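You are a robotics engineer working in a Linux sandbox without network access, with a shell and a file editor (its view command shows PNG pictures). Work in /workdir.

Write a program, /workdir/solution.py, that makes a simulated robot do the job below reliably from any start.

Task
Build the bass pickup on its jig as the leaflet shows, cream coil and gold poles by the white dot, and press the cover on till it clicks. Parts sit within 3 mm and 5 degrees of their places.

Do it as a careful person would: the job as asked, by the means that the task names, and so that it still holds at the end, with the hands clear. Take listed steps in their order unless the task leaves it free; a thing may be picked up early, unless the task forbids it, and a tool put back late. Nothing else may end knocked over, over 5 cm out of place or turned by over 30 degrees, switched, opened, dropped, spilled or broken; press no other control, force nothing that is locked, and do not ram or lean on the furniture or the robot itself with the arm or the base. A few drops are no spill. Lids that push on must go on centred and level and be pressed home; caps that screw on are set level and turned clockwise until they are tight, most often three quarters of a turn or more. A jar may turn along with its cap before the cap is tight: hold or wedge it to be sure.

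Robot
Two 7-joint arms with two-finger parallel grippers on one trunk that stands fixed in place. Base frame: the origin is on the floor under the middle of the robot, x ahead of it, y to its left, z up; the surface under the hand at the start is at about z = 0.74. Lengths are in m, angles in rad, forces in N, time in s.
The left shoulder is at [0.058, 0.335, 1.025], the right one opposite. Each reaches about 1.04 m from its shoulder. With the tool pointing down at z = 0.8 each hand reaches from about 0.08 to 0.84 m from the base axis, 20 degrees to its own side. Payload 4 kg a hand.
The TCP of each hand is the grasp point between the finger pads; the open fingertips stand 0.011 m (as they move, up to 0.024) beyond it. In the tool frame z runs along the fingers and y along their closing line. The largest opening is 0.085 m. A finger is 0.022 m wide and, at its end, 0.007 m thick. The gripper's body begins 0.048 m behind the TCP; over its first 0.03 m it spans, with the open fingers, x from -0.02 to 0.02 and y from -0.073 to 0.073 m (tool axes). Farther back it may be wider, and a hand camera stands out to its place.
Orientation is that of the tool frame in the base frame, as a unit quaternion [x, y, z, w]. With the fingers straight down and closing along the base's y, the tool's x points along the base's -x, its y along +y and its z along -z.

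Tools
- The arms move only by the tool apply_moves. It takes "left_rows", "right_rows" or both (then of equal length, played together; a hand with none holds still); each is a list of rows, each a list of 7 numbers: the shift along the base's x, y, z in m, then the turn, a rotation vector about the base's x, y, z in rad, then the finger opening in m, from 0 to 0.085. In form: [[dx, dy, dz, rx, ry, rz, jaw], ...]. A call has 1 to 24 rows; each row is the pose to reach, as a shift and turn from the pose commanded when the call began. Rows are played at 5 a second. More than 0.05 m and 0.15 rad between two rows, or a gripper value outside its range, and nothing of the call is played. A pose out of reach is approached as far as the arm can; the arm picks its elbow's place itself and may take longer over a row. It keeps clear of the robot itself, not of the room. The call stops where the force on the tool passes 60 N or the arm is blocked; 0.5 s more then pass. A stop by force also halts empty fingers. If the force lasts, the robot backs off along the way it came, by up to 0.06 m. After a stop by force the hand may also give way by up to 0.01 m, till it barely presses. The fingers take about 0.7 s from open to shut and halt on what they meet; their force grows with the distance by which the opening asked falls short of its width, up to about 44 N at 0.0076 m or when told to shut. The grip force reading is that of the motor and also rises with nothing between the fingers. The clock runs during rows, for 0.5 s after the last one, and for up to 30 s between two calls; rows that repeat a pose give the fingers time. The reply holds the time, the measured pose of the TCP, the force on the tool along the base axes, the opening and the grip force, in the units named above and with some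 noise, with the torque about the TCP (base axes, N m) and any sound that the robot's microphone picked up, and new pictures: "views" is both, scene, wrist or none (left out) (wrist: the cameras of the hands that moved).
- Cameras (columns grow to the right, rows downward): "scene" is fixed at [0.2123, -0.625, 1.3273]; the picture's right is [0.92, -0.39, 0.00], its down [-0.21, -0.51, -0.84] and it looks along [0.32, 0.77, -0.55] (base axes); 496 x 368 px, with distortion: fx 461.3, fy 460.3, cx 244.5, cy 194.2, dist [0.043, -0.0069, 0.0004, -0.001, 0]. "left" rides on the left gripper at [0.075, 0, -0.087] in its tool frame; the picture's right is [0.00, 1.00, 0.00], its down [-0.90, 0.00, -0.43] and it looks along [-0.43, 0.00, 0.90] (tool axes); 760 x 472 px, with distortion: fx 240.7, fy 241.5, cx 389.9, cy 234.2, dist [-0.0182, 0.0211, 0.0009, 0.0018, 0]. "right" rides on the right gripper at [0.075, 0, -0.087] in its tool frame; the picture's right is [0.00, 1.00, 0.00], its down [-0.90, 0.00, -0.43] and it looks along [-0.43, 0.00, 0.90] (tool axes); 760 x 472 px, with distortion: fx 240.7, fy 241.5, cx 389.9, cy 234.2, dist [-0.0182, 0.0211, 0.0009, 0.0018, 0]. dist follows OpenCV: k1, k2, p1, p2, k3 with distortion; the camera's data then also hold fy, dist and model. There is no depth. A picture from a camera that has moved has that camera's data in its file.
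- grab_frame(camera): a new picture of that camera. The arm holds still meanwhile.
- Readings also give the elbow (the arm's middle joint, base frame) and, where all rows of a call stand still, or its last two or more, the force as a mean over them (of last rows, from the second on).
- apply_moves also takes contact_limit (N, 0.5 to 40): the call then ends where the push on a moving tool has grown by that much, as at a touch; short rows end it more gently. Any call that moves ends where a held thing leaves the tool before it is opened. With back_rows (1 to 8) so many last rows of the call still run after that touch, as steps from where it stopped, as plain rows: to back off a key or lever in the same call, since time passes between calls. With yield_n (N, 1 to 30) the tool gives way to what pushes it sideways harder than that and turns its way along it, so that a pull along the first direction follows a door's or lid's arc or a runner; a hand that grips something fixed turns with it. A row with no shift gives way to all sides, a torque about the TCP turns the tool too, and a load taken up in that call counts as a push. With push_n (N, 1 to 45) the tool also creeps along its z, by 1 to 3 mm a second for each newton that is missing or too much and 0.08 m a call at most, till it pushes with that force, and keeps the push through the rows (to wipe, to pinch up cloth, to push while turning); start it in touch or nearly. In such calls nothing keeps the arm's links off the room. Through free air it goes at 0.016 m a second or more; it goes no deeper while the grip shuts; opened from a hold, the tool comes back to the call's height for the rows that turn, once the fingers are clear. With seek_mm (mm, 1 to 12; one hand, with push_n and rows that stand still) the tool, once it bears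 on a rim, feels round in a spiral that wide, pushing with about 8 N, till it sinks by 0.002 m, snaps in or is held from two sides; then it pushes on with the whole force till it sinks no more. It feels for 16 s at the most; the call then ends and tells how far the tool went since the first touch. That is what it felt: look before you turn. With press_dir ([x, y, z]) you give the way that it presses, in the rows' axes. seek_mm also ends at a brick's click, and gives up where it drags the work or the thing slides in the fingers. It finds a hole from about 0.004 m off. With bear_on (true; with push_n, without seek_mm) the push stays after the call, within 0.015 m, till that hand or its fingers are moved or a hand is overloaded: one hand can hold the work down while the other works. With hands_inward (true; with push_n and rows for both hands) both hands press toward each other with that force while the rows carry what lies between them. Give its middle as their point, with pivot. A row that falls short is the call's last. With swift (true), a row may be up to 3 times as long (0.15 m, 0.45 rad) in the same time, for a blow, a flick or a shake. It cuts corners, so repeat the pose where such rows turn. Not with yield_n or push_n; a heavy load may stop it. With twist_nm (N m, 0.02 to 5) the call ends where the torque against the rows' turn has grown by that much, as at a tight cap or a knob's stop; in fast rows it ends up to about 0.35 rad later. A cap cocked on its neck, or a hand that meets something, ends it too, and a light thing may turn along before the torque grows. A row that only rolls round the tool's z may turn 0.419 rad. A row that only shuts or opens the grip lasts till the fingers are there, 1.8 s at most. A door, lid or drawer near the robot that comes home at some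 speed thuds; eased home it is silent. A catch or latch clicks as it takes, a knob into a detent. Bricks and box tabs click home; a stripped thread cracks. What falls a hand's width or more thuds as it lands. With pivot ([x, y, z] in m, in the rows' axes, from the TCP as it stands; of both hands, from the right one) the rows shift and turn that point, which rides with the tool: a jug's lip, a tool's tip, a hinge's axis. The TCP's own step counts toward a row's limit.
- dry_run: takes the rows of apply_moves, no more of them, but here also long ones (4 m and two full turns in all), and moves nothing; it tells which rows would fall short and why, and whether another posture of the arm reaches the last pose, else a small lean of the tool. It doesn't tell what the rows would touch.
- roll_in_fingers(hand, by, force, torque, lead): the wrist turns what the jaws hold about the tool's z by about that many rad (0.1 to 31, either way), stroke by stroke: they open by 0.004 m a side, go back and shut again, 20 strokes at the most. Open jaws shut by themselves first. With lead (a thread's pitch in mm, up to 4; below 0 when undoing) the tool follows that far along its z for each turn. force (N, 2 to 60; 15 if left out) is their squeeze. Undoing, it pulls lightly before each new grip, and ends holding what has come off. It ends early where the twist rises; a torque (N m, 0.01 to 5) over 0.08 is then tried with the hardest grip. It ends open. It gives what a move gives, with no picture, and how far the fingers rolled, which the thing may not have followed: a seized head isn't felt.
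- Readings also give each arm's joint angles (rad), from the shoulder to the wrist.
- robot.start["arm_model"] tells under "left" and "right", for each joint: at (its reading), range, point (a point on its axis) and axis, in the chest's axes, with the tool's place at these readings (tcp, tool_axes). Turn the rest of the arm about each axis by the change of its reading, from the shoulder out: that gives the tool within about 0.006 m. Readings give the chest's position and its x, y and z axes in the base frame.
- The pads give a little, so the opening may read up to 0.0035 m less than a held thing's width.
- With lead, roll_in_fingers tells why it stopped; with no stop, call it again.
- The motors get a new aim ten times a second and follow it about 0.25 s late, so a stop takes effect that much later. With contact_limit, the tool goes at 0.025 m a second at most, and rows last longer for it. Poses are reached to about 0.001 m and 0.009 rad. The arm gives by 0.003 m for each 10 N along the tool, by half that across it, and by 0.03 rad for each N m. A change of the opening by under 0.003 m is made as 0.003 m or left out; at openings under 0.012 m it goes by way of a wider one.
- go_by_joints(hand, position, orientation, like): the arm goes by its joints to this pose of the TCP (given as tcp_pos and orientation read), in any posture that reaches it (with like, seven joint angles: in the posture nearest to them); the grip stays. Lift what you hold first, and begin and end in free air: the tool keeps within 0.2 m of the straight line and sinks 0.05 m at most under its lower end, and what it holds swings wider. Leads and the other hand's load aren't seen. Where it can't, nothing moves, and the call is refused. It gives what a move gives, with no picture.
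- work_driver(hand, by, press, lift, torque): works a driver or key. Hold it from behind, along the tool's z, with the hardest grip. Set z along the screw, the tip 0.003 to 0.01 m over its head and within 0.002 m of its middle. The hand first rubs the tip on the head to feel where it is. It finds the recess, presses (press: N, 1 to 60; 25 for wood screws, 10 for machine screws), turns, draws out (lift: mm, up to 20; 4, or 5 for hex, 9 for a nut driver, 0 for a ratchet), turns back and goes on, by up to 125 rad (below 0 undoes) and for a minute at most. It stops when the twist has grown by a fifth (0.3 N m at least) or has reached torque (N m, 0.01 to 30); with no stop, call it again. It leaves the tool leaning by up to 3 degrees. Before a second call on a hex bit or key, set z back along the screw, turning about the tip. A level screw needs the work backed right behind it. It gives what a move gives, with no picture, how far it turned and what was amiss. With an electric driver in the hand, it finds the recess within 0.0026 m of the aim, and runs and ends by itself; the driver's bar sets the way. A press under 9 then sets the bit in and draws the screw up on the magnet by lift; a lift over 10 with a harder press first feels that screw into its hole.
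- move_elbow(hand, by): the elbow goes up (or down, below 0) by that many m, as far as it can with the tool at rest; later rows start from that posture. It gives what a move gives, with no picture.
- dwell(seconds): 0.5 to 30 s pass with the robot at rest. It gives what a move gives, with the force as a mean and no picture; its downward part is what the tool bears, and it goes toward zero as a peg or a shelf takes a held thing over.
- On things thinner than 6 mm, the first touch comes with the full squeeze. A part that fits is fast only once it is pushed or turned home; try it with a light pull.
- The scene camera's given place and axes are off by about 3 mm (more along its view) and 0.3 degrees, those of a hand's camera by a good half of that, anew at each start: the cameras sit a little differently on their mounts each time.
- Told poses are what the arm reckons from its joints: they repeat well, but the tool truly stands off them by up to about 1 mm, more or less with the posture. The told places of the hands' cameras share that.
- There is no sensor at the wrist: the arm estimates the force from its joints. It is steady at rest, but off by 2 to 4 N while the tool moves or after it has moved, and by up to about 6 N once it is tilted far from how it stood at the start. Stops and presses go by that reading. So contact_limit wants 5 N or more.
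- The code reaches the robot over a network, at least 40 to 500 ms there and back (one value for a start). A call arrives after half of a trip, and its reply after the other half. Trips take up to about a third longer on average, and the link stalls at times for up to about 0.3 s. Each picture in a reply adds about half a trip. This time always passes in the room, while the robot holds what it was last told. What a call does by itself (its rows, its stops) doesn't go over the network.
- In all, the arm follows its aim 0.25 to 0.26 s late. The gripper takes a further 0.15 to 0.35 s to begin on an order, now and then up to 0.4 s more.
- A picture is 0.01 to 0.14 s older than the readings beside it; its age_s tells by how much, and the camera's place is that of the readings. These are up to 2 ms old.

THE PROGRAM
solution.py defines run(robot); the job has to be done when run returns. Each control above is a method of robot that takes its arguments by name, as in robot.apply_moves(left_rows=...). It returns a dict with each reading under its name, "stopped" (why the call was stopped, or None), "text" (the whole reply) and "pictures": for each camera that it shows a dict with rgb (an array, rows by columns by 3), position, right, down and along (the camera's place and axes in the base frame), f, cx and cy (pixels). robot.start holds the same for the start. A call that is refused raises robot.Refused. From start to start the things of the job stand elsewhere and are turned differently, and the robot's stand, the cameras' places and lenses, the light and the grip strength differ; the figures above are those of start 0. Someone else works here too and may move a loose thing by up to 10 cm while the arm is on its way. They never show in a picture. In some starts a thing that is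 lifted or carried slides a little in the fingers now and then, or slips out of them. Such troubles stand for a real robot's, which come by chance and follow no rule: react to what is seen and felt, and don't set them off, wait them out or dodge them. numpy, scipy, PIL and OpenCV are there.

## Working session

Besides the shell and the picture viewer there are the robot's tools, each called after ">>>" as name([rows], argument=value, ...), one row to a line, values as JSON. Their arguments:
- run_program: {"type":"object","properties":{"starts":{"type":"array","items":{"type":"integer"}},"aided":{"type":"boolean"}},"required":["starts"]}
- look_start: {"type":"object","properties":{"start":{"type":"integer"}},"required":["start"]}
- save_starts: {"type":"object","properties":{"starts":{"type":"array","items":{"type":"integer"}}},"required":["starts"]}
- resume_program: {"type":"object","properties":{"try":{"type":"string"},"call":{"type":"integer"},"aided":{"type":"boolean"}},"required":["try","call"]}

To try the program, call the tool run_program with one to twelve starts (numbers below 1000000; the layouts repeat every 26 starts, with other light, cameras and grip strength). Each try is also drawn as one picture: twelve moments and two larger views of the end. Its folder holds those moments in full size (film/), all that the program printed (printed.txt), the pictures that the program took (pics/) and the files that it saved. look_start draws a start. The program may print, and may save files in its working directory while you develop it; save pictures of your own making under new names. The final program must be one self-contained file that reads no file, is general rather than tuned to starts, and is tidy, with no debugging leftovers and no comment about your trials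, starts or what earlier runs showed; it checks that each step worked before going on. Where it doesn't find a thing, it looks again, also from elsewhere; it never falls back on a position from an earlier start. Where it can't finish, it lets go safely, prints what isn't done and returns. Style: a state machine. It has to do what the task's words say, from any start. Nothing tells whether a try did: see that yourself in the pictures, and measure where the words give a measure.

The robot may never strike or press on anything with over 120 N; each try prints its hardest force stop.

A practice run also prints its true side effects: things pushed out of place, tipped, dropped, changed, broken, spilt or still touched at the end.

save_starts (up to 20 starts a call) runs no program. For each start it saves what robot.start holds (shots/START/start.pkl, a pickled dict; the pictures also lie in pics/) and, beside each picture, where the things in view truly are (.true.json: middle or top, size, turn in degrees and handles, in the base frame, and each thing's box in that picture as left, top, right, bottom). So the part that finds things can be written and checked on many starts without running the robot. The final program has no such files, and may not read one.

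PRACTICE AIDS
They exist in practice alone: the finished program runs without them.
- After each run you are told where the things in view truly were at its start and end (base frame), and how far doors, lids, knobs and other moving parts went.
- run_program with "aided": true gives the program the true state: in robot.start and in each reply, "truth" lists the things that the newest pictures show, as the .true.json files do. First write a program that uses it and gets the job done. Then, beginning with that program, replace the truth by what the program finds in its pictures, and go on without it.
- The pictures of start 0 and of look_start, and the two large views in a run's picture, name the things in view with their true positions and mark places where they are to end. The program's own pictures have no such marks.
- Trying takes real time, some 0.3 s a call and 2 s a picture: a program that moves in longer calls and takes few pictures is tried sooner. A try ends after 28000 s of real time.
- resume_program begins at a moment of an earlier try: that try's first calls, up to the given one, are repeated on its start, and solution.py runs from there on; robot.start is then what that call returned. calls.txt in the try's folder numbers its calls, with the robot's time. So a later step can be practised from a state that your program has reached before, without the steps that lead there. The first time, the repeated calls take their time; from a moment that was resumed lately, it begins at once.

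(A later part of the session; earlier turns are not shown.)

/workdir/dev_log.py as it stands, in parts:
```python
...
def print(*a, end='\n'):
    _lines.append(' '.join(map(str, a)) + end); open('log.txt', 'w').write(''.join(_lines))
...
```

```bash
cd /workdir && cat p5_bench.py p6_plan.py dev_log.py inj_edge.py
```

```text
# --------------------------------------------------------------------------------------
# The table and what lies on it
# --------------------------------------------------------------------------------------

LEAFLET_SLOPE = 1.45
FOREIGN_HEIGHT = 55 * MM


def disc(radius, cell):
    size = 2 * int(round(radius / cell)) + 1
    return cv2.getStructuringElement(cv2.MORPH_ELLIPSE, (size, size))


def inland(mask, cell):
    """For each cell of a mask: how far it lies from the mask's border."""
    return cv2.distanceTransform(mask.astype(np.uint8), cv2.DIST_L2, 5) * cell


class Bench:
    """The table's height and bounds, the jig, the parts built on it and the loose things."""

    def __init__(self):
        self.floor = 0.74
        self.jig, self.built, self.loose = None, [], []
        self.coarse, self.fine = (Plan((0.2, -0.55), (1.0, 0.55), cell * MM) for cell in (2, 1))
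        self.table = self.foreign = np.zeros(self.fine.xy.shape[:2], np.float32)
        self.doubted = []

    @property
    def things(self):
        return [self.jig] + self.built + self.loose

    def doubt(self, thing):
        """What speaks against a find: that it is off the table, or where the hands found nothing."""
        off_table = self.table.any() and not sample(self.table, self.fine.cells(thing.middle)[None, None]).any()
        return 0.2 * off_table + 0.1 * sum(np.linalg.norm(thing.middle - point) < 5 * MM for point in self.doubted)

    def take_stock(self, views, wanted):
        """Finds the table's bounds, the pole holder and the wanted parts."""
        self.loose, unsure = [], []
        for shape in (HOLDER, COVER, PLATE, CREAM, BLACK, BAR):
            if shape is HOLDER or shape in wanted:
                merit, thing = find_block(views, self.coarse, shape, self.floor, self.things, self.doubt)
                if merit < SURE_MERIT and shape is not HOLDER:
                    unsure.append((shape, merit, thing))
                elif thing:
                    self.loose.append(thing)
        for shape, best, thing in unsure:
            searches = [(find_fallen, shape, 0.08)]
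            if shape in ON_EDGE:
                searches = [(find_block, ON_EDGE[shape], 0), *searches, (find_fallen, ON_EDGE[shape], 0.08)]
            for find, look, handicap in searches:
                if best < SURE_MERIT:
                    merit, other = find(views, self.coarse, look, self.floor, self.things, self.doubt)
                    if merit - handicap > best:
                        best, thing = merit - handicap, other
            self.loose += [thing] if thing else []
        self.find_bounds(views)
        self.find_poles(views, wanted)

    def find_bounds(self, views):
        """Takes the plain grey area round the jig as the table, and all else as in the way."""
        plan, hulls = self.coarse, [thing.corners(3 * MM) for thing in self.things]

        def layers(view, pixels):
            tones, bare = sample(view.tones, pixels), sample(view.mask_without(hulls, view.clear), pixels)
            return np.dstack([np.ones_like(bare), bare, likeness(tones, TABLE_COLOUR) * bare,
                              tones * bare[..., None]])

        blend = plan.blend(views, self.floor, layers)
        seen, hidden = blend[..., 0] > 0.6, blend[..., 1] < 0.15
        grey, tones = np.split(blend[..., 2:] / np.maximum(blend[..., 1:2], 0.02), [1], axis=2)
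        steps = cv2.morphologyEx(tones[..., 0], cv2.MORPH_GRADIENT, disc(4 * MM, plan.cell))
        plain = (seen & ((grey[..., 0] > 0.6) & (steps < 0.2) | hidden)).astype(np.uint8)
        for thing in self.things:
            plan.cover(plain, thing.corners(10 * MM), 1)
        _, patches = cv2.connectedComponents(cv2.morphologyEx(plain, cv2.MORPH_OPEN, disc(10 * MM, plan.cell)))
        table = patches == patches[tuple(plan.cells(self.jig.middle).astype(int)[::-1])]
        _, patches, sizes, _ = cv2.connectedComponentsWithStats((~table).astype(np.uint8))
        table |= sizes[patches, cv2.CC_STAT_AREA] * plan.cell ** 2 < 0.08 ** 2
        table = cv2.erode(cv2.dilate(table.astype(np.uint8), disc(24 * MM, plan.cell)), disc(20 * MM, plan.cell))
        foreign = (table == 0) & (seen | (plan.xy[..., 0] > self.jig.middle[0]))
        tinted = foreign & seen & (abs(tones[..., 1:]).max(2) > 0.3)
        tinted = cv2.morphologyEx(tinted.astype(np.uint8), cv2.MORPH_OPEN, disc(6 * MM, plan.cell))
        heights = np.maximum(np.minimum(LEAFLET_SLOPE * inland(foreign, plan.cell), 0.3), tinted * FOREIGN_HEIGHT)
        size = self.fine.xy.shape[1::-1]
        self.table, self.foreign = cv2.resize(table, size), cv2.resize(heights.astype(np.float32), size)

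    def find_poles(self, views, wanted):
        """Looks for upright poles on the table first, then for those that lie or rest on things."""
        plan, blocks = self.fine, self.things
        bare = self.table * (cv2.dilate(self.foreign, disc(8 * MM, plan.cell)) == 0)
        for thing in blocks:
            plan.cover(bare, thing.corners(2 * MM), 0)
        likely, unlikely, heights = [standing_poles(views, plan, self.floor, bare, False)], [], self.heights()
        for thing in blocks:
            level, top = thing.place[2, 3] + thing.shape.face, np.zeros_like(bare)
            plan.cover(top, thing.corners(11 * MM if thing.shape is BAR else 0), 1)
            if thing.shape is BAR and thing in self.loose:
                likely.append(standing_poles(views, plan, level, top, True))
            top = top * (heights < level - self.floor + 4 * MM)
            if top.any() and not isinstance(thing.shape, Pole):
                unlikely += [lying_poles(views, plan, level, top, 1.5 * MM),
                             standing_poles(views, plan, level, top, False)]
        likely.append(lying_poles(views, plan, self.floor, bare))
        for searches, least in ((likely, 0.33), ([chain(*unlikely)], 0.4)):
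            for search in searches:
                if any(len(self.parts(metal)) < wanted.count(metal) for metal in (GOLD, SILVER)):
                    self.admit(search, least, wanted)

    def admit(self, finds, least, wanted):
        """Lists the best of the poles found, as far as they are still missing."""
        for merit, pole in sorted(finds, key=lambda find: self.doubt(find[1]) - find[0]):
            apart = all(np.linalg.norm(pole.middle - other.middle) > 9 * MM
                        for other in self.things if isinstance(other.shape, Pole))
            if merit > least and apart and len(self.parts(pole.shape)) < wanted.count(pole.shape):
                self.loose.append(pole)

    def parts(self, shape):
        return [thing for thing in self.loose if shape in (thing.shape, LAID_FLAT.get(thing.shape))]

    def heights(self, without=None):
        """For each cell: how high the things other than this one stand above the table."""
        heights = np.zeros_like(self.foreign)
        solids = [solid for thing in self.things if thing is not without for solid in thing.solids]
        for solid in sorted(solids, key=lambda solid: solid[:, 2].max()):
            self.fine.cover(heights, solid, float(solid[:, 2].max() - self.floor))
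        return np.maximum(heights, self.foreign)

    def is_on_jig(self, thing):
        return self.jig.distance(thing.middle) == 0 and thing.middle[2] > self.floor + JIG.size[2] - 5 * MM

    def strays(self):
        """The loose parts that lie on the jig, the topmost first."""
        return sorted(filter(self.is_on_jig, self.loose), key=lambda thing: -thing.middle[2])

    def neighbours(self, part, reach):
        """The other loose parts whose middle lies within reach of this one, the nearest first."""
        others = [thing for thing in self.loose if thing is not part and thing.shape is not HOLDER
                  and min(part.distance(thing.middle), thing.distance(part.middle)) < reach]
        return sorted(others, key=lambda thing: part.distance(thing.middle))

    def riders(self, part):
        """The loose parts that rest on this one."""
        return [thing for thing in self.neighbours(part, 14 * MM)
                if thing.corners()[:, 2].min() > part.corners()[:, 2].min() + MM]


# --------------------------------------------------------------------------------------
# Grasps
# --------------------------------------------------------------------------------------

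@dataclass
class Grip:
    """How a part is held: its width there, the heights above its foot of the fingertips and of
    the gripped sides, how far along it the fingers may be for fitting it, and how much narrower
    the jaws are told to go."""
    width: float
    tips: float
    top: float
    slide: float
    squeeze: float


GRIPS = {PLATE: Grip(*millimetres(45, 2.8, 7.5, 8, 7)), BAR: Grip(*millimetres(12, 1.3, 6, 3, 5)),
         CREAM: Grip(*millimetres(22, 4, 13, 12, 5)), BLACK: Grip(*millimetres(22, 7, 13, 12, 5)),
         GOLD: Grip(*millimetres(9.5, 9, 22, 0, 7)), SILVER: Grip(*millimetres(9.5, 9, 22, 0, 7)),
         COVER: Grip(*millimetres(50, 8, 21, 8, 5)), ON_EDGE[BAR]: Grip(*millimetres(6, 2, 12, 3, 5)),
         **{ON_EDGE[coil]: Grip(*millimetres(13, 8, 22, 12, 5)) for coil in (CREAM, BLACK)}}
PAD_HALF = 11 * MM
PITCHES = np.array((0, -8, 8, -16, 16, -26, 26)) * DEG
ROLLS = np.array((0, -3, 3, -6, 6)) * DEG
TIPPED = 43 * DEG       # a block let go at this slant falls from its edge onto its face


@dataclass
class Grasp:
    """A way to take a thing, and where to set it down if it cannot go straight to the jig.

    With a width of 0, the shut fingers press on the thing and slide it to that spot."""
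    hand: Hand
    thing: Thing
    tool: np.ndarray
    width: float
    opening: float
    fits: bool
    cost: float
    spot: np.ndarray = None


def drawn_back(tool, height):
    """The pose to which the open fingers slide up off what lies between them."""
    across = tool[:3, 1]
    up = (0, 0, 1) - across * across[2]
    return shifted(tool, up * height / up[2])


def in_jaws(thing, tool):
    """The thing in the tool frame once the jaws have centred and squared it."""
    place = inverse(tool) @ thing.place
    if isinstance(thing.shape, Pole):
        place = place @ flat(0, 0, 0, np.arctan2(-place[1, 0], place[1, 1]))
    held = squared(Thing(thing.shape, place), 1)
    return Thing(thing.shape, shifted(held.place, held.middle * (0, -1, 0)))


def skin(low, high, spacing):
    """Points all over a box."""
    axes = [np.linspace(a, b, int(np.ceil((b - a) / spacing)) + 1) for a, b in zip(low, high)]
    points = np.array(list(product(*axes)))
    return points[((points == low) | (points == high)).any(1)]


@cache
def hand_points(opening, width):
    """Points all over the hand, in the tool frame, as it shuts from an opening to a width."""
    fingers = []
    for jaw in (opening, (opening + width) / 2, width):
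        gap, tip = jaw / 2 / MM, tip_length(jaw) / MM
        fingers += [skin((-11, gap, tip - 38), (11, gap + 7, tip), 4),
                    skin((-9, gap + 7, tip - 38), (9, gap + 14, tip - 11), 6),
                    skin((-20, gap, -50), (20, gap + 35, tip - 38), 12)]
    fingers = np.vstack(fingers)
    body = [skin((-22, -75, -80), (22, 75, -46), 12), skin((0, -48, -160), (102, 48, -63), 16),
            skin((-72, -45, -160), (0, 45, -88), 16), skin((-60, -60, -380), (60, 60, -140), 40)]
    return np.vstack([fingers, fingers * (1, -1, 1)] + body) * MM


def lifted_clear(tool, width, floor):
    """The pose raised so that the fingertips stay above the surface."""
    half = width / 2 + 7 * MM
    tips = carry(tool, box((-PAD_HALF, -half, 0), (PAD_HALF, half, tip_length(width))))
    return raised(tool, max(0, floor + 1.2 * MM - tips[:, 2].min()))


def grasp_pose(frame, width, tips, slide=0.0, pitch=0.0, roll=0.0):
    """The tool over a frame, its jaws across the frame's x and its fingertips at this height."""
    return (frame @ pose((slide, 0, tips), (roll, pitch, 0)) @ POINTING_DOWN
            @ pose((0, 0, -tip_length(width))))


def block_grasps(thing):
    """Tool poses on a block, each with the width, the cost and whether it can be fitted so."""
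    grip, size = GRIPS[thing.shape], thing.shape.size
    level = tilt_of(thing.place) < 2 * DEG and thing.shape not in LAID_FLAT
    surface, far = thing.corners()[:, 2].min(), min(size[0], 80 * MM) / 2 - 8 * MM
    ways = [(0, grip.width, (0, grip.slide, 0.7 * far, far))]
    ways += [(np.pi / 2, size[0], millimetres(0, 4, 8))] * (thing.shape in BARS)
    for (yaw, width, slides), end in product(ways, (0, np.pi)):
        frame, tip = thing.place @ flat(0, 0, 0, yaw + end), tip_length(width)
        pad_ends = box((-PAD_HALF, -width / 2, tip), (PAD_HALF, width / 2, tip))
        upright = np.clip(-np.arcsin(frame[2, 1]), -30 * DEG, 30 * DEG)
        rolls = ROLLS if abs(upright) < 12 * DEG else np.linspace(0, upright, 5)
        for slide, pitch, roll, tips in product(np.unique(np.outer((-1, 1), slides)), PITCHES, rolls,
                                                (grip.tips, grip.top - 2.5 * MM)):
            tool = lifted_clear(grasp_pose(frame, width, tips, slide, pitch, roll), width, surface)
            if carry(inverse(frame) @ tool, pad_ends)[:, 2].reshape(2, -1).min(0).max() < grip.top - 2 * MM:
                cost = abs(slide) * 100 + abs(pitch) * 6 + min(abs(roll) * 40, 5) + 5 * (tips != grip.tips) + yaw
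                yield (tool, width, cost,
                       level and abs(slide) <= grip.slide and not (pitch or roll or yaw) and tips == grip.tips)


def standing_grasps(thing):
    grip, upright = GRIPS[thing.shape], tilt_of(thing.place) < 2 * DEG
    for yaw, pitch, slide in product(np.arange(24) * 15 * DEG, PITCHES, millimetres(0, -6, 6, -9, 9)):
        yield (grasp_pose(thing.place @ flat(0, 0, 0, yaw), grip.width, grip.tips, slide, pitch), grip.width,
               abs(pitch) * 6 + abs(slide) * 300, upright and not pitch and abs(slide) < 7 * MM)


def lying_grasps(thing):
    """Steeply pitched grasps, from which a pole can be stood up, and plain ones to shift it."""
    width, axis = 2 * POLE_RADIUS, thing.place[:3, 2]
    foot = thing.middle[2] - POLE_RADIUS
    for end in (0, np.pi):
        frame = flat(*thing.middle[:2], foot, np.arctan2(axis[1], axis[0]) + end)
        for tips in millimetres(1.2, 3.6):
            for slide in millimetres(0, -8, 8, -15, 15):
                yield grasp_pose(frame, width, tips, slide), width, 10 + abs(slide) * 100 + tips * 1000, False
            for slide in millimetres(0, -5, 5, -8.5, 8.5):
                yield (grasp_pose(frame @ flat(0, 0, 0, np.pi / 2), POLE_LENGTH, tips, slide), POLE_LENGTH,
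                       11 + abs(slide) * 100 + tips * 1000, False)
        for pitch in (-35 * DEG, 55 * DEG):
            corner = min(2 * PAD_HALF * np.cos(pitch) + 2 * MM, 19 * MM)
            slide = -np.sign(pitch) * (POLE_LENGTH / 2 - corner + PAD_HALF * np.cos(pitch))
            yield lifted_clear(grasp_pose(frame, width, 0, slide, pitch), width, foot), width, 0, False


class Surroundings:
    """What a hand has to keep clear of while it handles one thing."""
    GAPS, COSTS = millimetres(7, 4, 2, 1), (0, 1, 4, 10)

    def __init__(self, bench, thing=None):
        self.bench, self.heights = bench, bench.heights(without=thing)
        self.grown = [cv2.dilate(self.heights, disc(gap, bench.fine.cell)) for gap in self.GAPS]

    def cost(self, points):
        """The less room the points have, the higher; infinite if they would touch."""
        cells = self.bench.fine.cells(points)[None]
        above = points[:, 2] - self.bench.floor - 0.4 * MM
        return next((cost for cost, heights in zip(self.COSTS, self.grown)
                     if (sample(heights, cells, cv2.INTER_NEAREST)[0] < above).all()), np.inf)


def seat_pose(hand, held, seat):
    """The tool pose that puts a held part on its seat, the way round that suits the arm."""
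    return min((seat @ turn @ inverse(held.place) for turn in (np.eye(4), HALF_TURN)),
               key=lambda tool: abs(hand.angles(tool)[2] - 140 * DEG))


def grasps_of(around, hands, thing, seat=None):
    """All feasible grasps of a thing, the cheapest first; with no seat, it is only to be moved."""
    if isinstance(thing.shape, Pole):
        poses = lying_grasps(thing) if thing.on_its_side else standing_grasps(thing)
    else:
        poses = block_grasps(thing)
    grasps, detour = [], 9
    plain = Thing(thing.shape, inverse(grasp_pose(np.eye(4), 0, 25 * MM)))
    onward = {hand: detour if seat is None else hand.strain(seat_pose(hand, plain, seat)) for hand in hands}
    for (tool, width, cost, fits), hand in product(poses, hands):
        fits = fits and onward[hand] < detour
        cost += hand.strain(tool) + (onward[hand] if fits else detour)
        for margin, extra in ((14 * MM, 0), (7 * MM, 1.5)):
            if cost < np.inf:
                total = cost + extra + around.cost(carry(tool, hand_points(width + margin, width)))
                if total < np.inf:
                    grasps.append(Grasp(hand, thing, tool, width, width + margin, fits, total))
    return sorted(grasps, key=lambda grasp: grasp.cost)


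def drags_of(around, hands, thing):
    """All feasible ways to slide a flat block to where the fingers get round it, the cheapest first."""
    if isinstance(thing.shape, Pole) or thing.shape in LAID_FLAT or tilt_of(thing.place) > 5 * DEG:
        return []
    bench, grip, drags = around.bench, GRIPS[thing.shape], []
    rim, rise = carry(thing.place, thing.shape.rim[:, :3]), thing.place[2, 3] - bench.floor
    room = inland((around.heights < rise + 3 * MM) & (bench.table > 0), bench.fine.cell)
    next_grips = [(extra, carry(grasp_pose(thing.place, grip.width, tips), hand_points(grip.width + margin, grip.width)))
                  for extra, tips, margin in ((0, grip.tips, 14 * MM), (5, grip.top - 2.5 * MM, 7 * MM))]
    for heading, length in product(np.arange(12) * 30 * DEG, millimetres(8, 12, 18, 28, 40)):
        shift = length * np.array([np.cos(heading), np.sin(heading), 0])
        way = np.linspace(0, 1, 6)[:, None, None] * shift
        gaps = sample(room, bench.fine.cells(rim + way))
        bearing = sample(around.heights, bench.fine.cells(thing.middle + way * (1 + 2 * MM / length)))
        if bearing.min() < rise - 4 * MM or (gaps[1:] == 0).sum(1).max() > (gaps[0] == 0).sum():
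            continue
        cost = (min(extra + around.cost(points + shift) for extra, points in next_grips)
                + 100 * (length - gaps[-1].mean() + gaps[0].mean()))
        for hand, yaw, slide in product(hands, np.arange(4) * np.pi / 2, millimetres(0, -7, 7)):
            tool = grasp_pose(thing.place @ flat(0, 0, 0, yaw), 0, thing.shape.face, slide)
            total = cost + abs(slide) * 100 + hand.strain(tool) + max(
                around.cost(carry(end, hand_points(0, 0))) for end in (tool, shifted(tool, shift)))
            if total < np.inf:
                drags.append(Grasp(hand, thing, tool, 0, 0, False, total, shifted(tool, shift)))
    return sorted(drags, key=lambda drag: drag.cost)


def rest_pose(held, on_its_side):
    """How a held thing is to be let go at the origin so that it comes to rest the right way up."""
    if held.shape in LAID_FLAT:
        tipped = pose(turn=(TIPPED, 0, 0))
        return raised(tipped, -Thing(held.shape, tipped).corners()[:, 2].min())
    if not (on_its_side and isinstance(held.shape, Pole)):
        return np.eye(4)
    if abs(held.place[2, 2]) < 0.3:
        return lying_pose(0, 0, 0, 0) @ flat(0, 0, 0, -np.arctan2(held.place[2, 1], held.place[2, 0]))
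    return np.eye(4) if held.place[2, 2] < 0 else pose((0, 0, POLE_LENGTH), (np.pi, 0, 0))


def free_spot(around, hands, grasp, held):
    """A tool pose that sets a thing down on a clear part of the table, in easy reach."""
    bench, plan, thing = around.bench, around.bench.fine, grasp.thing
    room = inland((around.heights == 0) & (bench.table > 0), plan.cell) - thing.shape.size[0] / 2
    handy = bench.jig.middle[:2] * (1, 0.5) - (0.14, 0)
    rating = np.interp(room, (0, 0.015, 0.045), (1000, 3, 0)) + 15 * np.linalg.norm(plan.xy - handy, axis=2)
    for point in [thing.middle] + bench.doubted:
        rating += 10 * (np.linalg.norm(plan.xy - point[:2], axis=2) < 0.04)

    def trouble(hand, tool, width):
        return hand.strain(tool) + around.cost(carry(tool, hand_points(width + 14 * MM, width)))

    best, found = np.inf, None
    for cell, yaw in product(plan.peaks(-rating.astype(np.float32), 20 * MM, -30, 8), np.arange(24) * 15 * DEG):
        laid = Thing(thing.shape, flat(*plan.xy[cell], bench.floor, yaw) @ rest_pose(held, thing.on_its_side))
        tool = laid.place @ inverse(held.place)
        for width in (grasp.width, grasp.width + 14 * MM):
            tool = lifted_clear(tool, width, bench.floor)
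        cost = rating[cell] + trouble(grasp.hand, tool, grasp.width)
        if cost < best and laid.on_its_side:
            cost += min(trouble(hand, next_tool, width) + extra
                        for (next_tool, width, extra, _), hand in product(lying_grasps(laid), hands))
        if cost < best:
            best, found = cost, tool
    return found


import pickle as _pk
_LOG = []
TAG = ['']
_vinit = View.__init__
def _logged(self, picture, hand):
    _vinit(self, picture, hand)
    self.index = len(_LOG)
    _LOG.append(dict(tag=TAG[0], hand=hand.name, tool=hand.tool, width=hand.width, mount=hand.mount.copy(),
                     position=list(picture['position']), time=hand.reply.get('time'), truth=hand.reply.get('truth'), **_STATE))
    _pk.dump(_LOG, open('views.pkl', 'wb'))
View.__init__ = _logged
_STATE = {}
TIME_ALLOWED = 1500
_B = []
def _wrap(name):
    f = getattr(Builder, name)
    def g(self):
        _B[:] = [self]
        TAG[0] = name
        b = self.bench
        dump = lambda t: t and (t.shape.name, t.place.copy())
        _STATE.update(step=len(b.built), jig=dump(b.jig), built=[dump(t) for t in b.built], loose=[dump(t) for t in b.loose],
                      held=dump(self.held), thing=self.grasp and dump(self.grasp.thing), floor=b.floor)
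        r = f(self)
        if name == 'take_stock':
            print('  stock', ' '.join(t.shape.name[:3] + str(np.round(t.middle * 1e3).astype(int).tolist()).replace(' ', '') + (f'/{tilt_of(t.place)/DEG:.0f}' if tilt_of(t.place) > .02 else '') for t in b.loose))
        if name == 'choose' and self.grasp and r == self.inspect:
            k = self.grasp; y, l, tw = k.hand.angles(k.tool)
            print(f'== [{len(b.built)}] v{len(_LOG)} t={max(h.reply["time"] for h in self.hands)}', k.thing.shape.name, np.round(k.thing.middle * 1e3), k.hand.name, f'twist {tw/DEG:.0f} lean', np.round(l / DEG), f'open {k.opening*1e3:.0f} fits {k.fits} cost {k.cost:.1f}', '' if k.spot is None else np.round(k.spot[:3, 3] * 1e3))
        return r
    g.__name__ = name
    setattr(Builder, name, g)
for _n in 'prepare calibrate survey take_stock choose inspect pick set_down align insert check press recover tap drag withdraw'.split():
    _wrap(_n)
_follow = Hand.follow
_MOVES = []
def _f(self, reply, poses, free=True):
    before = self.aim
    ok = _follow(self, reply, poses, free)
    _MOVES.append(dict(tag=TAG[0], hand=self.name, ok=ok, stopped=reply['stopped'], before=before, goal=poses[-1], aim=self.aim, tool=self.tool, force=self.force, time=reply['time'], step=_STATE.get('step'), width=self.width, joints=reply[self.name + '_joint angles']))
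    _pk.dump(_MOVES, open('moves.pkl', 'wb'))
    odd = [l for l in reply['text'].split('\n') if not l.startswith(('time', 'left_', 'right_', 'chest', 'truth')) and 'allow a turn' not in l]
    odd = [o for o in odd if 'changed by as much as was asked' not in o]
    if odd or (not ok and not reply['stopped']): print('   !', TAG[0], self.name, ok, [o[:200] for o in odd])
    return ok
Hand.follow = _f

_print = print
_lines = []
def print(*a, end='\n'):
    _lines.append(' '.join(map(str, a)) + end); open('log.txt', 'w').write(''.join(_lines))
np.set_printoptions(suppress=True, linewidth=200)

def run(robot):
    Builder(robot).run()
    import resource
    _print(_lines[-1].strip()[:90], '| MB', resource.getrusage(0).ru_maxrss // 1024, '| setbacks:', sum(l.split(':')[0] in [s.shape.name for s in STEPS] for l in _lines))

_align = Builder.align
# step, x, y offset from the jig's middle (mm), roll (deg), height of the foot above the seat (mm)
_SETS = [[(1, 0, 0, 55, 26), (2, -14.5, 2, 0, 11), (3, 14, 2.8, 0, 11)],
         [(1, 34, 0, 55, 22), (2, -11.3, 6, 0, 17), (3, 36, 0, 50, 24)],
         [(1, -75, 0, 55, 10), (2, -90, 0, 55, 10), (3, 11.3, -5, 0, 20)]]
_todo = []
def _al(self):
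    if not _todo:
        _todo.extend([None] + _SETS[int(round(self.bench.jig.middle[1] * 20 - 0.7)) % 3])
    k = len(self.bench.built)
    for item in _todo[1:]:
        if item[0] == k:
            _todo.remove(item); hand = self.hand
            seat = self.seat().copy(); seat[:2, 3] = self.bench.jig.middle[:2] + millimetres(*item[1:3])
            level = raised(seat_pose(hand, self.held, seat), item[4] * MM)
            self.carry_to(raised(level, 0.02 * bool(item[3]) + 0.006))
            part = (level @ self.held.place)[:3, 3]
            axis = seat[:3, 0] * np.sign(seat[1, 0])
            tipped = pose(part, -axis * item[3] * DEG) @ shifted(level, -part)
            hand.move(raised(tipped, 0.006 + 0.014 * bool(item[3])), tipped)
            print('inject drop at', item)
            j = hand.jaw
            hand.move(jaw=hand.width + 0.012)
            hand.move(shifted(hand.aim, -0.03 * hand.aim[:3, 2]))
            hand.move(raised(level, 0.03), jaw=j)
            break
    return _align(self)
Builder.align = _al
```

```bash
cd /workdir && ls runs | tail -12; cd runs/029_start1042 && ls pics | head -3; python - <<'E'
import os,re
fs=sorted(os.listdir('pics'))
n=0
for f in fs:
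    k=int(re.match(r'\d+',f).group())
    if k>400: os.remove('pics/'+f); n+=1
print(n,len(os.listdir('pics')))
E
head -60 log.txt | cut -c1-200; grep -n "" calls.txt | sed -n 75,125p | cut -c1-150
```

```text
022_start51
025_start27
025_start50
026_start1014
026_start1016
026_start1019
027_start1014
027_start1016
028_start1014
029_start1016
029_start1040
029_start1042
000_left.json
000_left.png
000_right.json
12692 496
left bias [ 0.3 -0.3  0.2] 0.740499999999978
right bias [-0.3  0.3 -0.2] 0.740499999999978
block ferrite bar [692. 120. 743.] 0.78 0.0
  stock pol[574,-181,748] cov[713,-45,751] bas[432,-4,749] cre[476,253,747] bla[581,205,747] fer[692,120,743] gol[342,-216,751] gol[507,81,752] gol[744,78,751] gol[751,115,752] sil[456,166,752] sil[59
== [0] v20 t=62.5 base plate [432.  -4. 749.] left twist 111 lean [-0. -0.] open 59 fits True cost 0.4 
inspect [-0.4  0.3 -0. ] 0.87
pick short 0.1 width 0.0452
free [-0.  -0.1 -0.3] -0.3 0.86 held [-0.2 -0.1 -0. ] [-0. -0. -0.] 0.86
insert (0, 0) 0.2 [0.1 0.2]
seated [-0.2 -0.3  0.3] [-0.7 -0.1  0.1] 0.88
== [1] v24 t=95.3 ferrite bar [692. 120. 743.] left twist 208 lean [-0. -0.] open 26 fits True cost 0.9 
inspect [-0.2 -0.3  0. ] 0.88
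pick short -0.5 width 0.0119
inject drop at (1, -75, 0, 55, 10)
ferrite bar: slipped out of the fingers
seated [-0.2  0.9  0. ] [-0.1  1.3 -0.6] 0.0
ferrite bar: is not on its seat
block ferrite bar [511. -16. 744.] 0.72 0.0
  stock pol[574,-181,748] cov[713,-45,751] cre[476,253,747] bla[581,205,747] fer[511,-16,744] gol[342,-216,751] gol[506,81,752] gol[751,115,751] gol[744,79,751] sil[455,166,751] sil[596,107,752] sil[5
== [1] v43 t=146.0 ferrite bar [511. -16. 744.] right twist 123 lean [-0.  0.] open 19 fits True cost 5.9 
inspect [-0.  -0.1 -0. ] 0.83
pick short 0.2 width 0.0119
free [0.8 0.3 0.8] -0.4 0.99 held [0.4 0.3 0. ] [-0.   0.  -0.2] 0.99
insert (0, 0) 0.4 [ 0.4 -0. ]
seated [-0.2 -0.8  0.8] [ 0.5 -0.3  0.3] 1.01
== [2] v47 t=177.7 cream coil [476. 253. 747.] left twist 116 lean [0. 0.] open 36 fits True cost 0.3 
inspect [-0.1  0.1 -0. ] 0.98
pick short 0.0 width 0.0221
inject drop at (2, -90, 0, 55, 10)
   ! pick left False ['left hand out of reach, approached as far as the arm can: row 10 (row 10: joint 7 at its end (1 is at the shoulder); short by 0.004 m and 0.07 rad)']
   ! align left False ['left hand out of reach, approached as far as the arm can: row 2 (row 2: joint 7 at its end (1 is at the shoulder); short by 0.028 m and 0.052 rad)']
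cream coil: slipped out of the fingers
   ! recover left False ['left hand out of reach, approached as far as the arm can: row 1 (row 1: joint 7 at its end (1 is at the shoulder); short by 0.032 m and 0.07 rad)']
   ! recover left False ['left hand out of reach, approached as far as the arm can: row 1 (row 1: joint 6, 7 at its end (1 is at the shoulder); short by 0.006 m and 0.0 rad)']
block cream coil on its edge [494. -15. 751.] 0.86 0.0
  stock pol[574,-181,748] cov[714,-45,751] bla[581,205,747] cre[494,-15,751] gol[342,-216,751] gol[507,81,752] gol[745,78,751] gol[751,115,752] sil[455,166,751] sil[727,-184,751] sil[596,107,752] sil[
== [2] v63 t=233.9 cream coil on its edge [494. -15. 751.] right twist 128 lean [ 0. -0.] open 27 fits False cost 9.2 [454. -29. 773.]
inspect [ 0.1 -0.7 -0. ] 0.91
pick short 0.5 width 0.0129
set down short -0.5
block cream coil on its edge [449.  -7. 751.] 0.83 0.0
  stock pol[573,-181,748] cov[714,-45,751] bla[581,205,747] cre[449,-7,751] gol[342,-216,751] gol[507,81,751] gol[751,115,752] gol[745,78,752] sil[455,166,752] sil[727,-183,751] sil[596,107,752] sil[5
== [2] v76 t=282.4 cream coil on its edge [449.  -7. 751.] left twist 56 lean [-0. -0.] open 27 fits False cost 9.3 [446. -25. 773.]
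inspect [ 1.1  0.1 -0. ] 0.91
pick short -0.5 width 0.0133
set down short -0.3
block cream coil on its edge [439. -47. 751.] 0.83 0.0
  stock pol[573,-181,748] cov[714,-45,751] bla[580,205,747] cre[439,-47,751] gol[342,-216,751] gol[506,81,751] gol[745,79,751] gol[751,115,752] sil[455,166,752] sil[596,107,751] sil[727,-184,751] sil[
== [2] v89 t=331.8 cream coil on its edge [439. -47. 751.] right twist 53 lean [-0.  0.] open 27 fits False cost 9.3 [454. -29. 773.]
inspect [ 0.1  0.2 -0. ] 0.91
pick short 0.3 width 0.0129
set down short 0.3
block cream coil on its edge [448.  -5. 751.] 0.84 0.0
  stock pol[573,-181,748] cov[713,-45,751] bla[581,205,747] cre[448,-5,751] gol[342,-216,751] gol[506,81,751] gol[751,115,752] gol[745,78,752] sil[455,166,751] sil[596,107,751] sil[727,-183,751] sil[5
== [2] v102 t=382.5 cream coil on its edge [448.  -5. 751.] left twist 56 lean [ 0. -0.] open 27 fits False cost 9.3 [447. -24. 773.]
inspect [-0.3 -0.  -0. ] 0.94
pick short 0.1 width 0.0133
set down short -0.1
block cream coil on its edge [441. -45. 751.] 0.83 0.0
  stock pol[573,-181,748] cov[714,-45,751] bla[581,205,747] cre[441,-45,751] gol[507,81,751] gol[342,-216,751] gol[744,78,751] gol[751,115,751] sil[596,107,752] sil[455,166,752] sil[562,138,752] sil[7
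75:75 181.8 s dry_run
76:76 185.4 s apply_moves
77:77 186.2 s apply_moves
78:78 188.8 s apply_moves
79:79 190.5 s apply_moves
80:80 193.7 s apply_moves
81:81 197.7 s apply_moves
82:82 198.9 s apply_moves
83:83 200.1 s apply_moves
84:84 206.1 s apply_moves
85:85 207.2 s apply_moves
86:86 208.0 s apply_moves
87:87 209.4 s apply_moves
88:88 210.9 s apply_moves
89:89 212.0 s apply_moves
90:90 212.8 s apply_moves
91:91 222.3 s go_by_joints
92:92 225.0 s apply_moves
93:93 226.7 s apply_moves
94:94 228.5 s apply_moves
95:95 230.5 s apply_moves
96:96 232.2 s apply_moves
97:97 233.9 s apply_moves
98:98 245.9 s apply_moves
99:99 246.0 s dry_run
100:100 250.3 s apply_moves
101:101 251.2 s apply_moves
102:102 253.8 s apply_moves
103:103 255.6 s apply_moves
104:104 259.9 s apply_moves
105:105 263.1 s apply_moves
106:106 264.3 s apply_moves
107:107 265.7 s apply_moves
108:108 266.6 s apply_moves
109:109 272.0 s apply_moves
110:110 273.6 s apply_moves
111:111 275.3 s apply_moves
112:112 277.0 s apply_moves
113:113 279.0 s apply_moves
114:114 280.7 s apply_moves
115:115 282.4 s apply_moves
116:116 293.1 s apply_moves
117:117 293.1 s dry_run
118:118 296.1 s apply_moves
119:119 297.0 s apply_moves
120:120 299.6 s apply_moves
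121:121 301.5 s apply_moves
122:122 306.9 s apply_moves
123:123 308.9 s apply_moves
124:124 312.2 s apply_moves
125:125 313.4 s apply_moves
```

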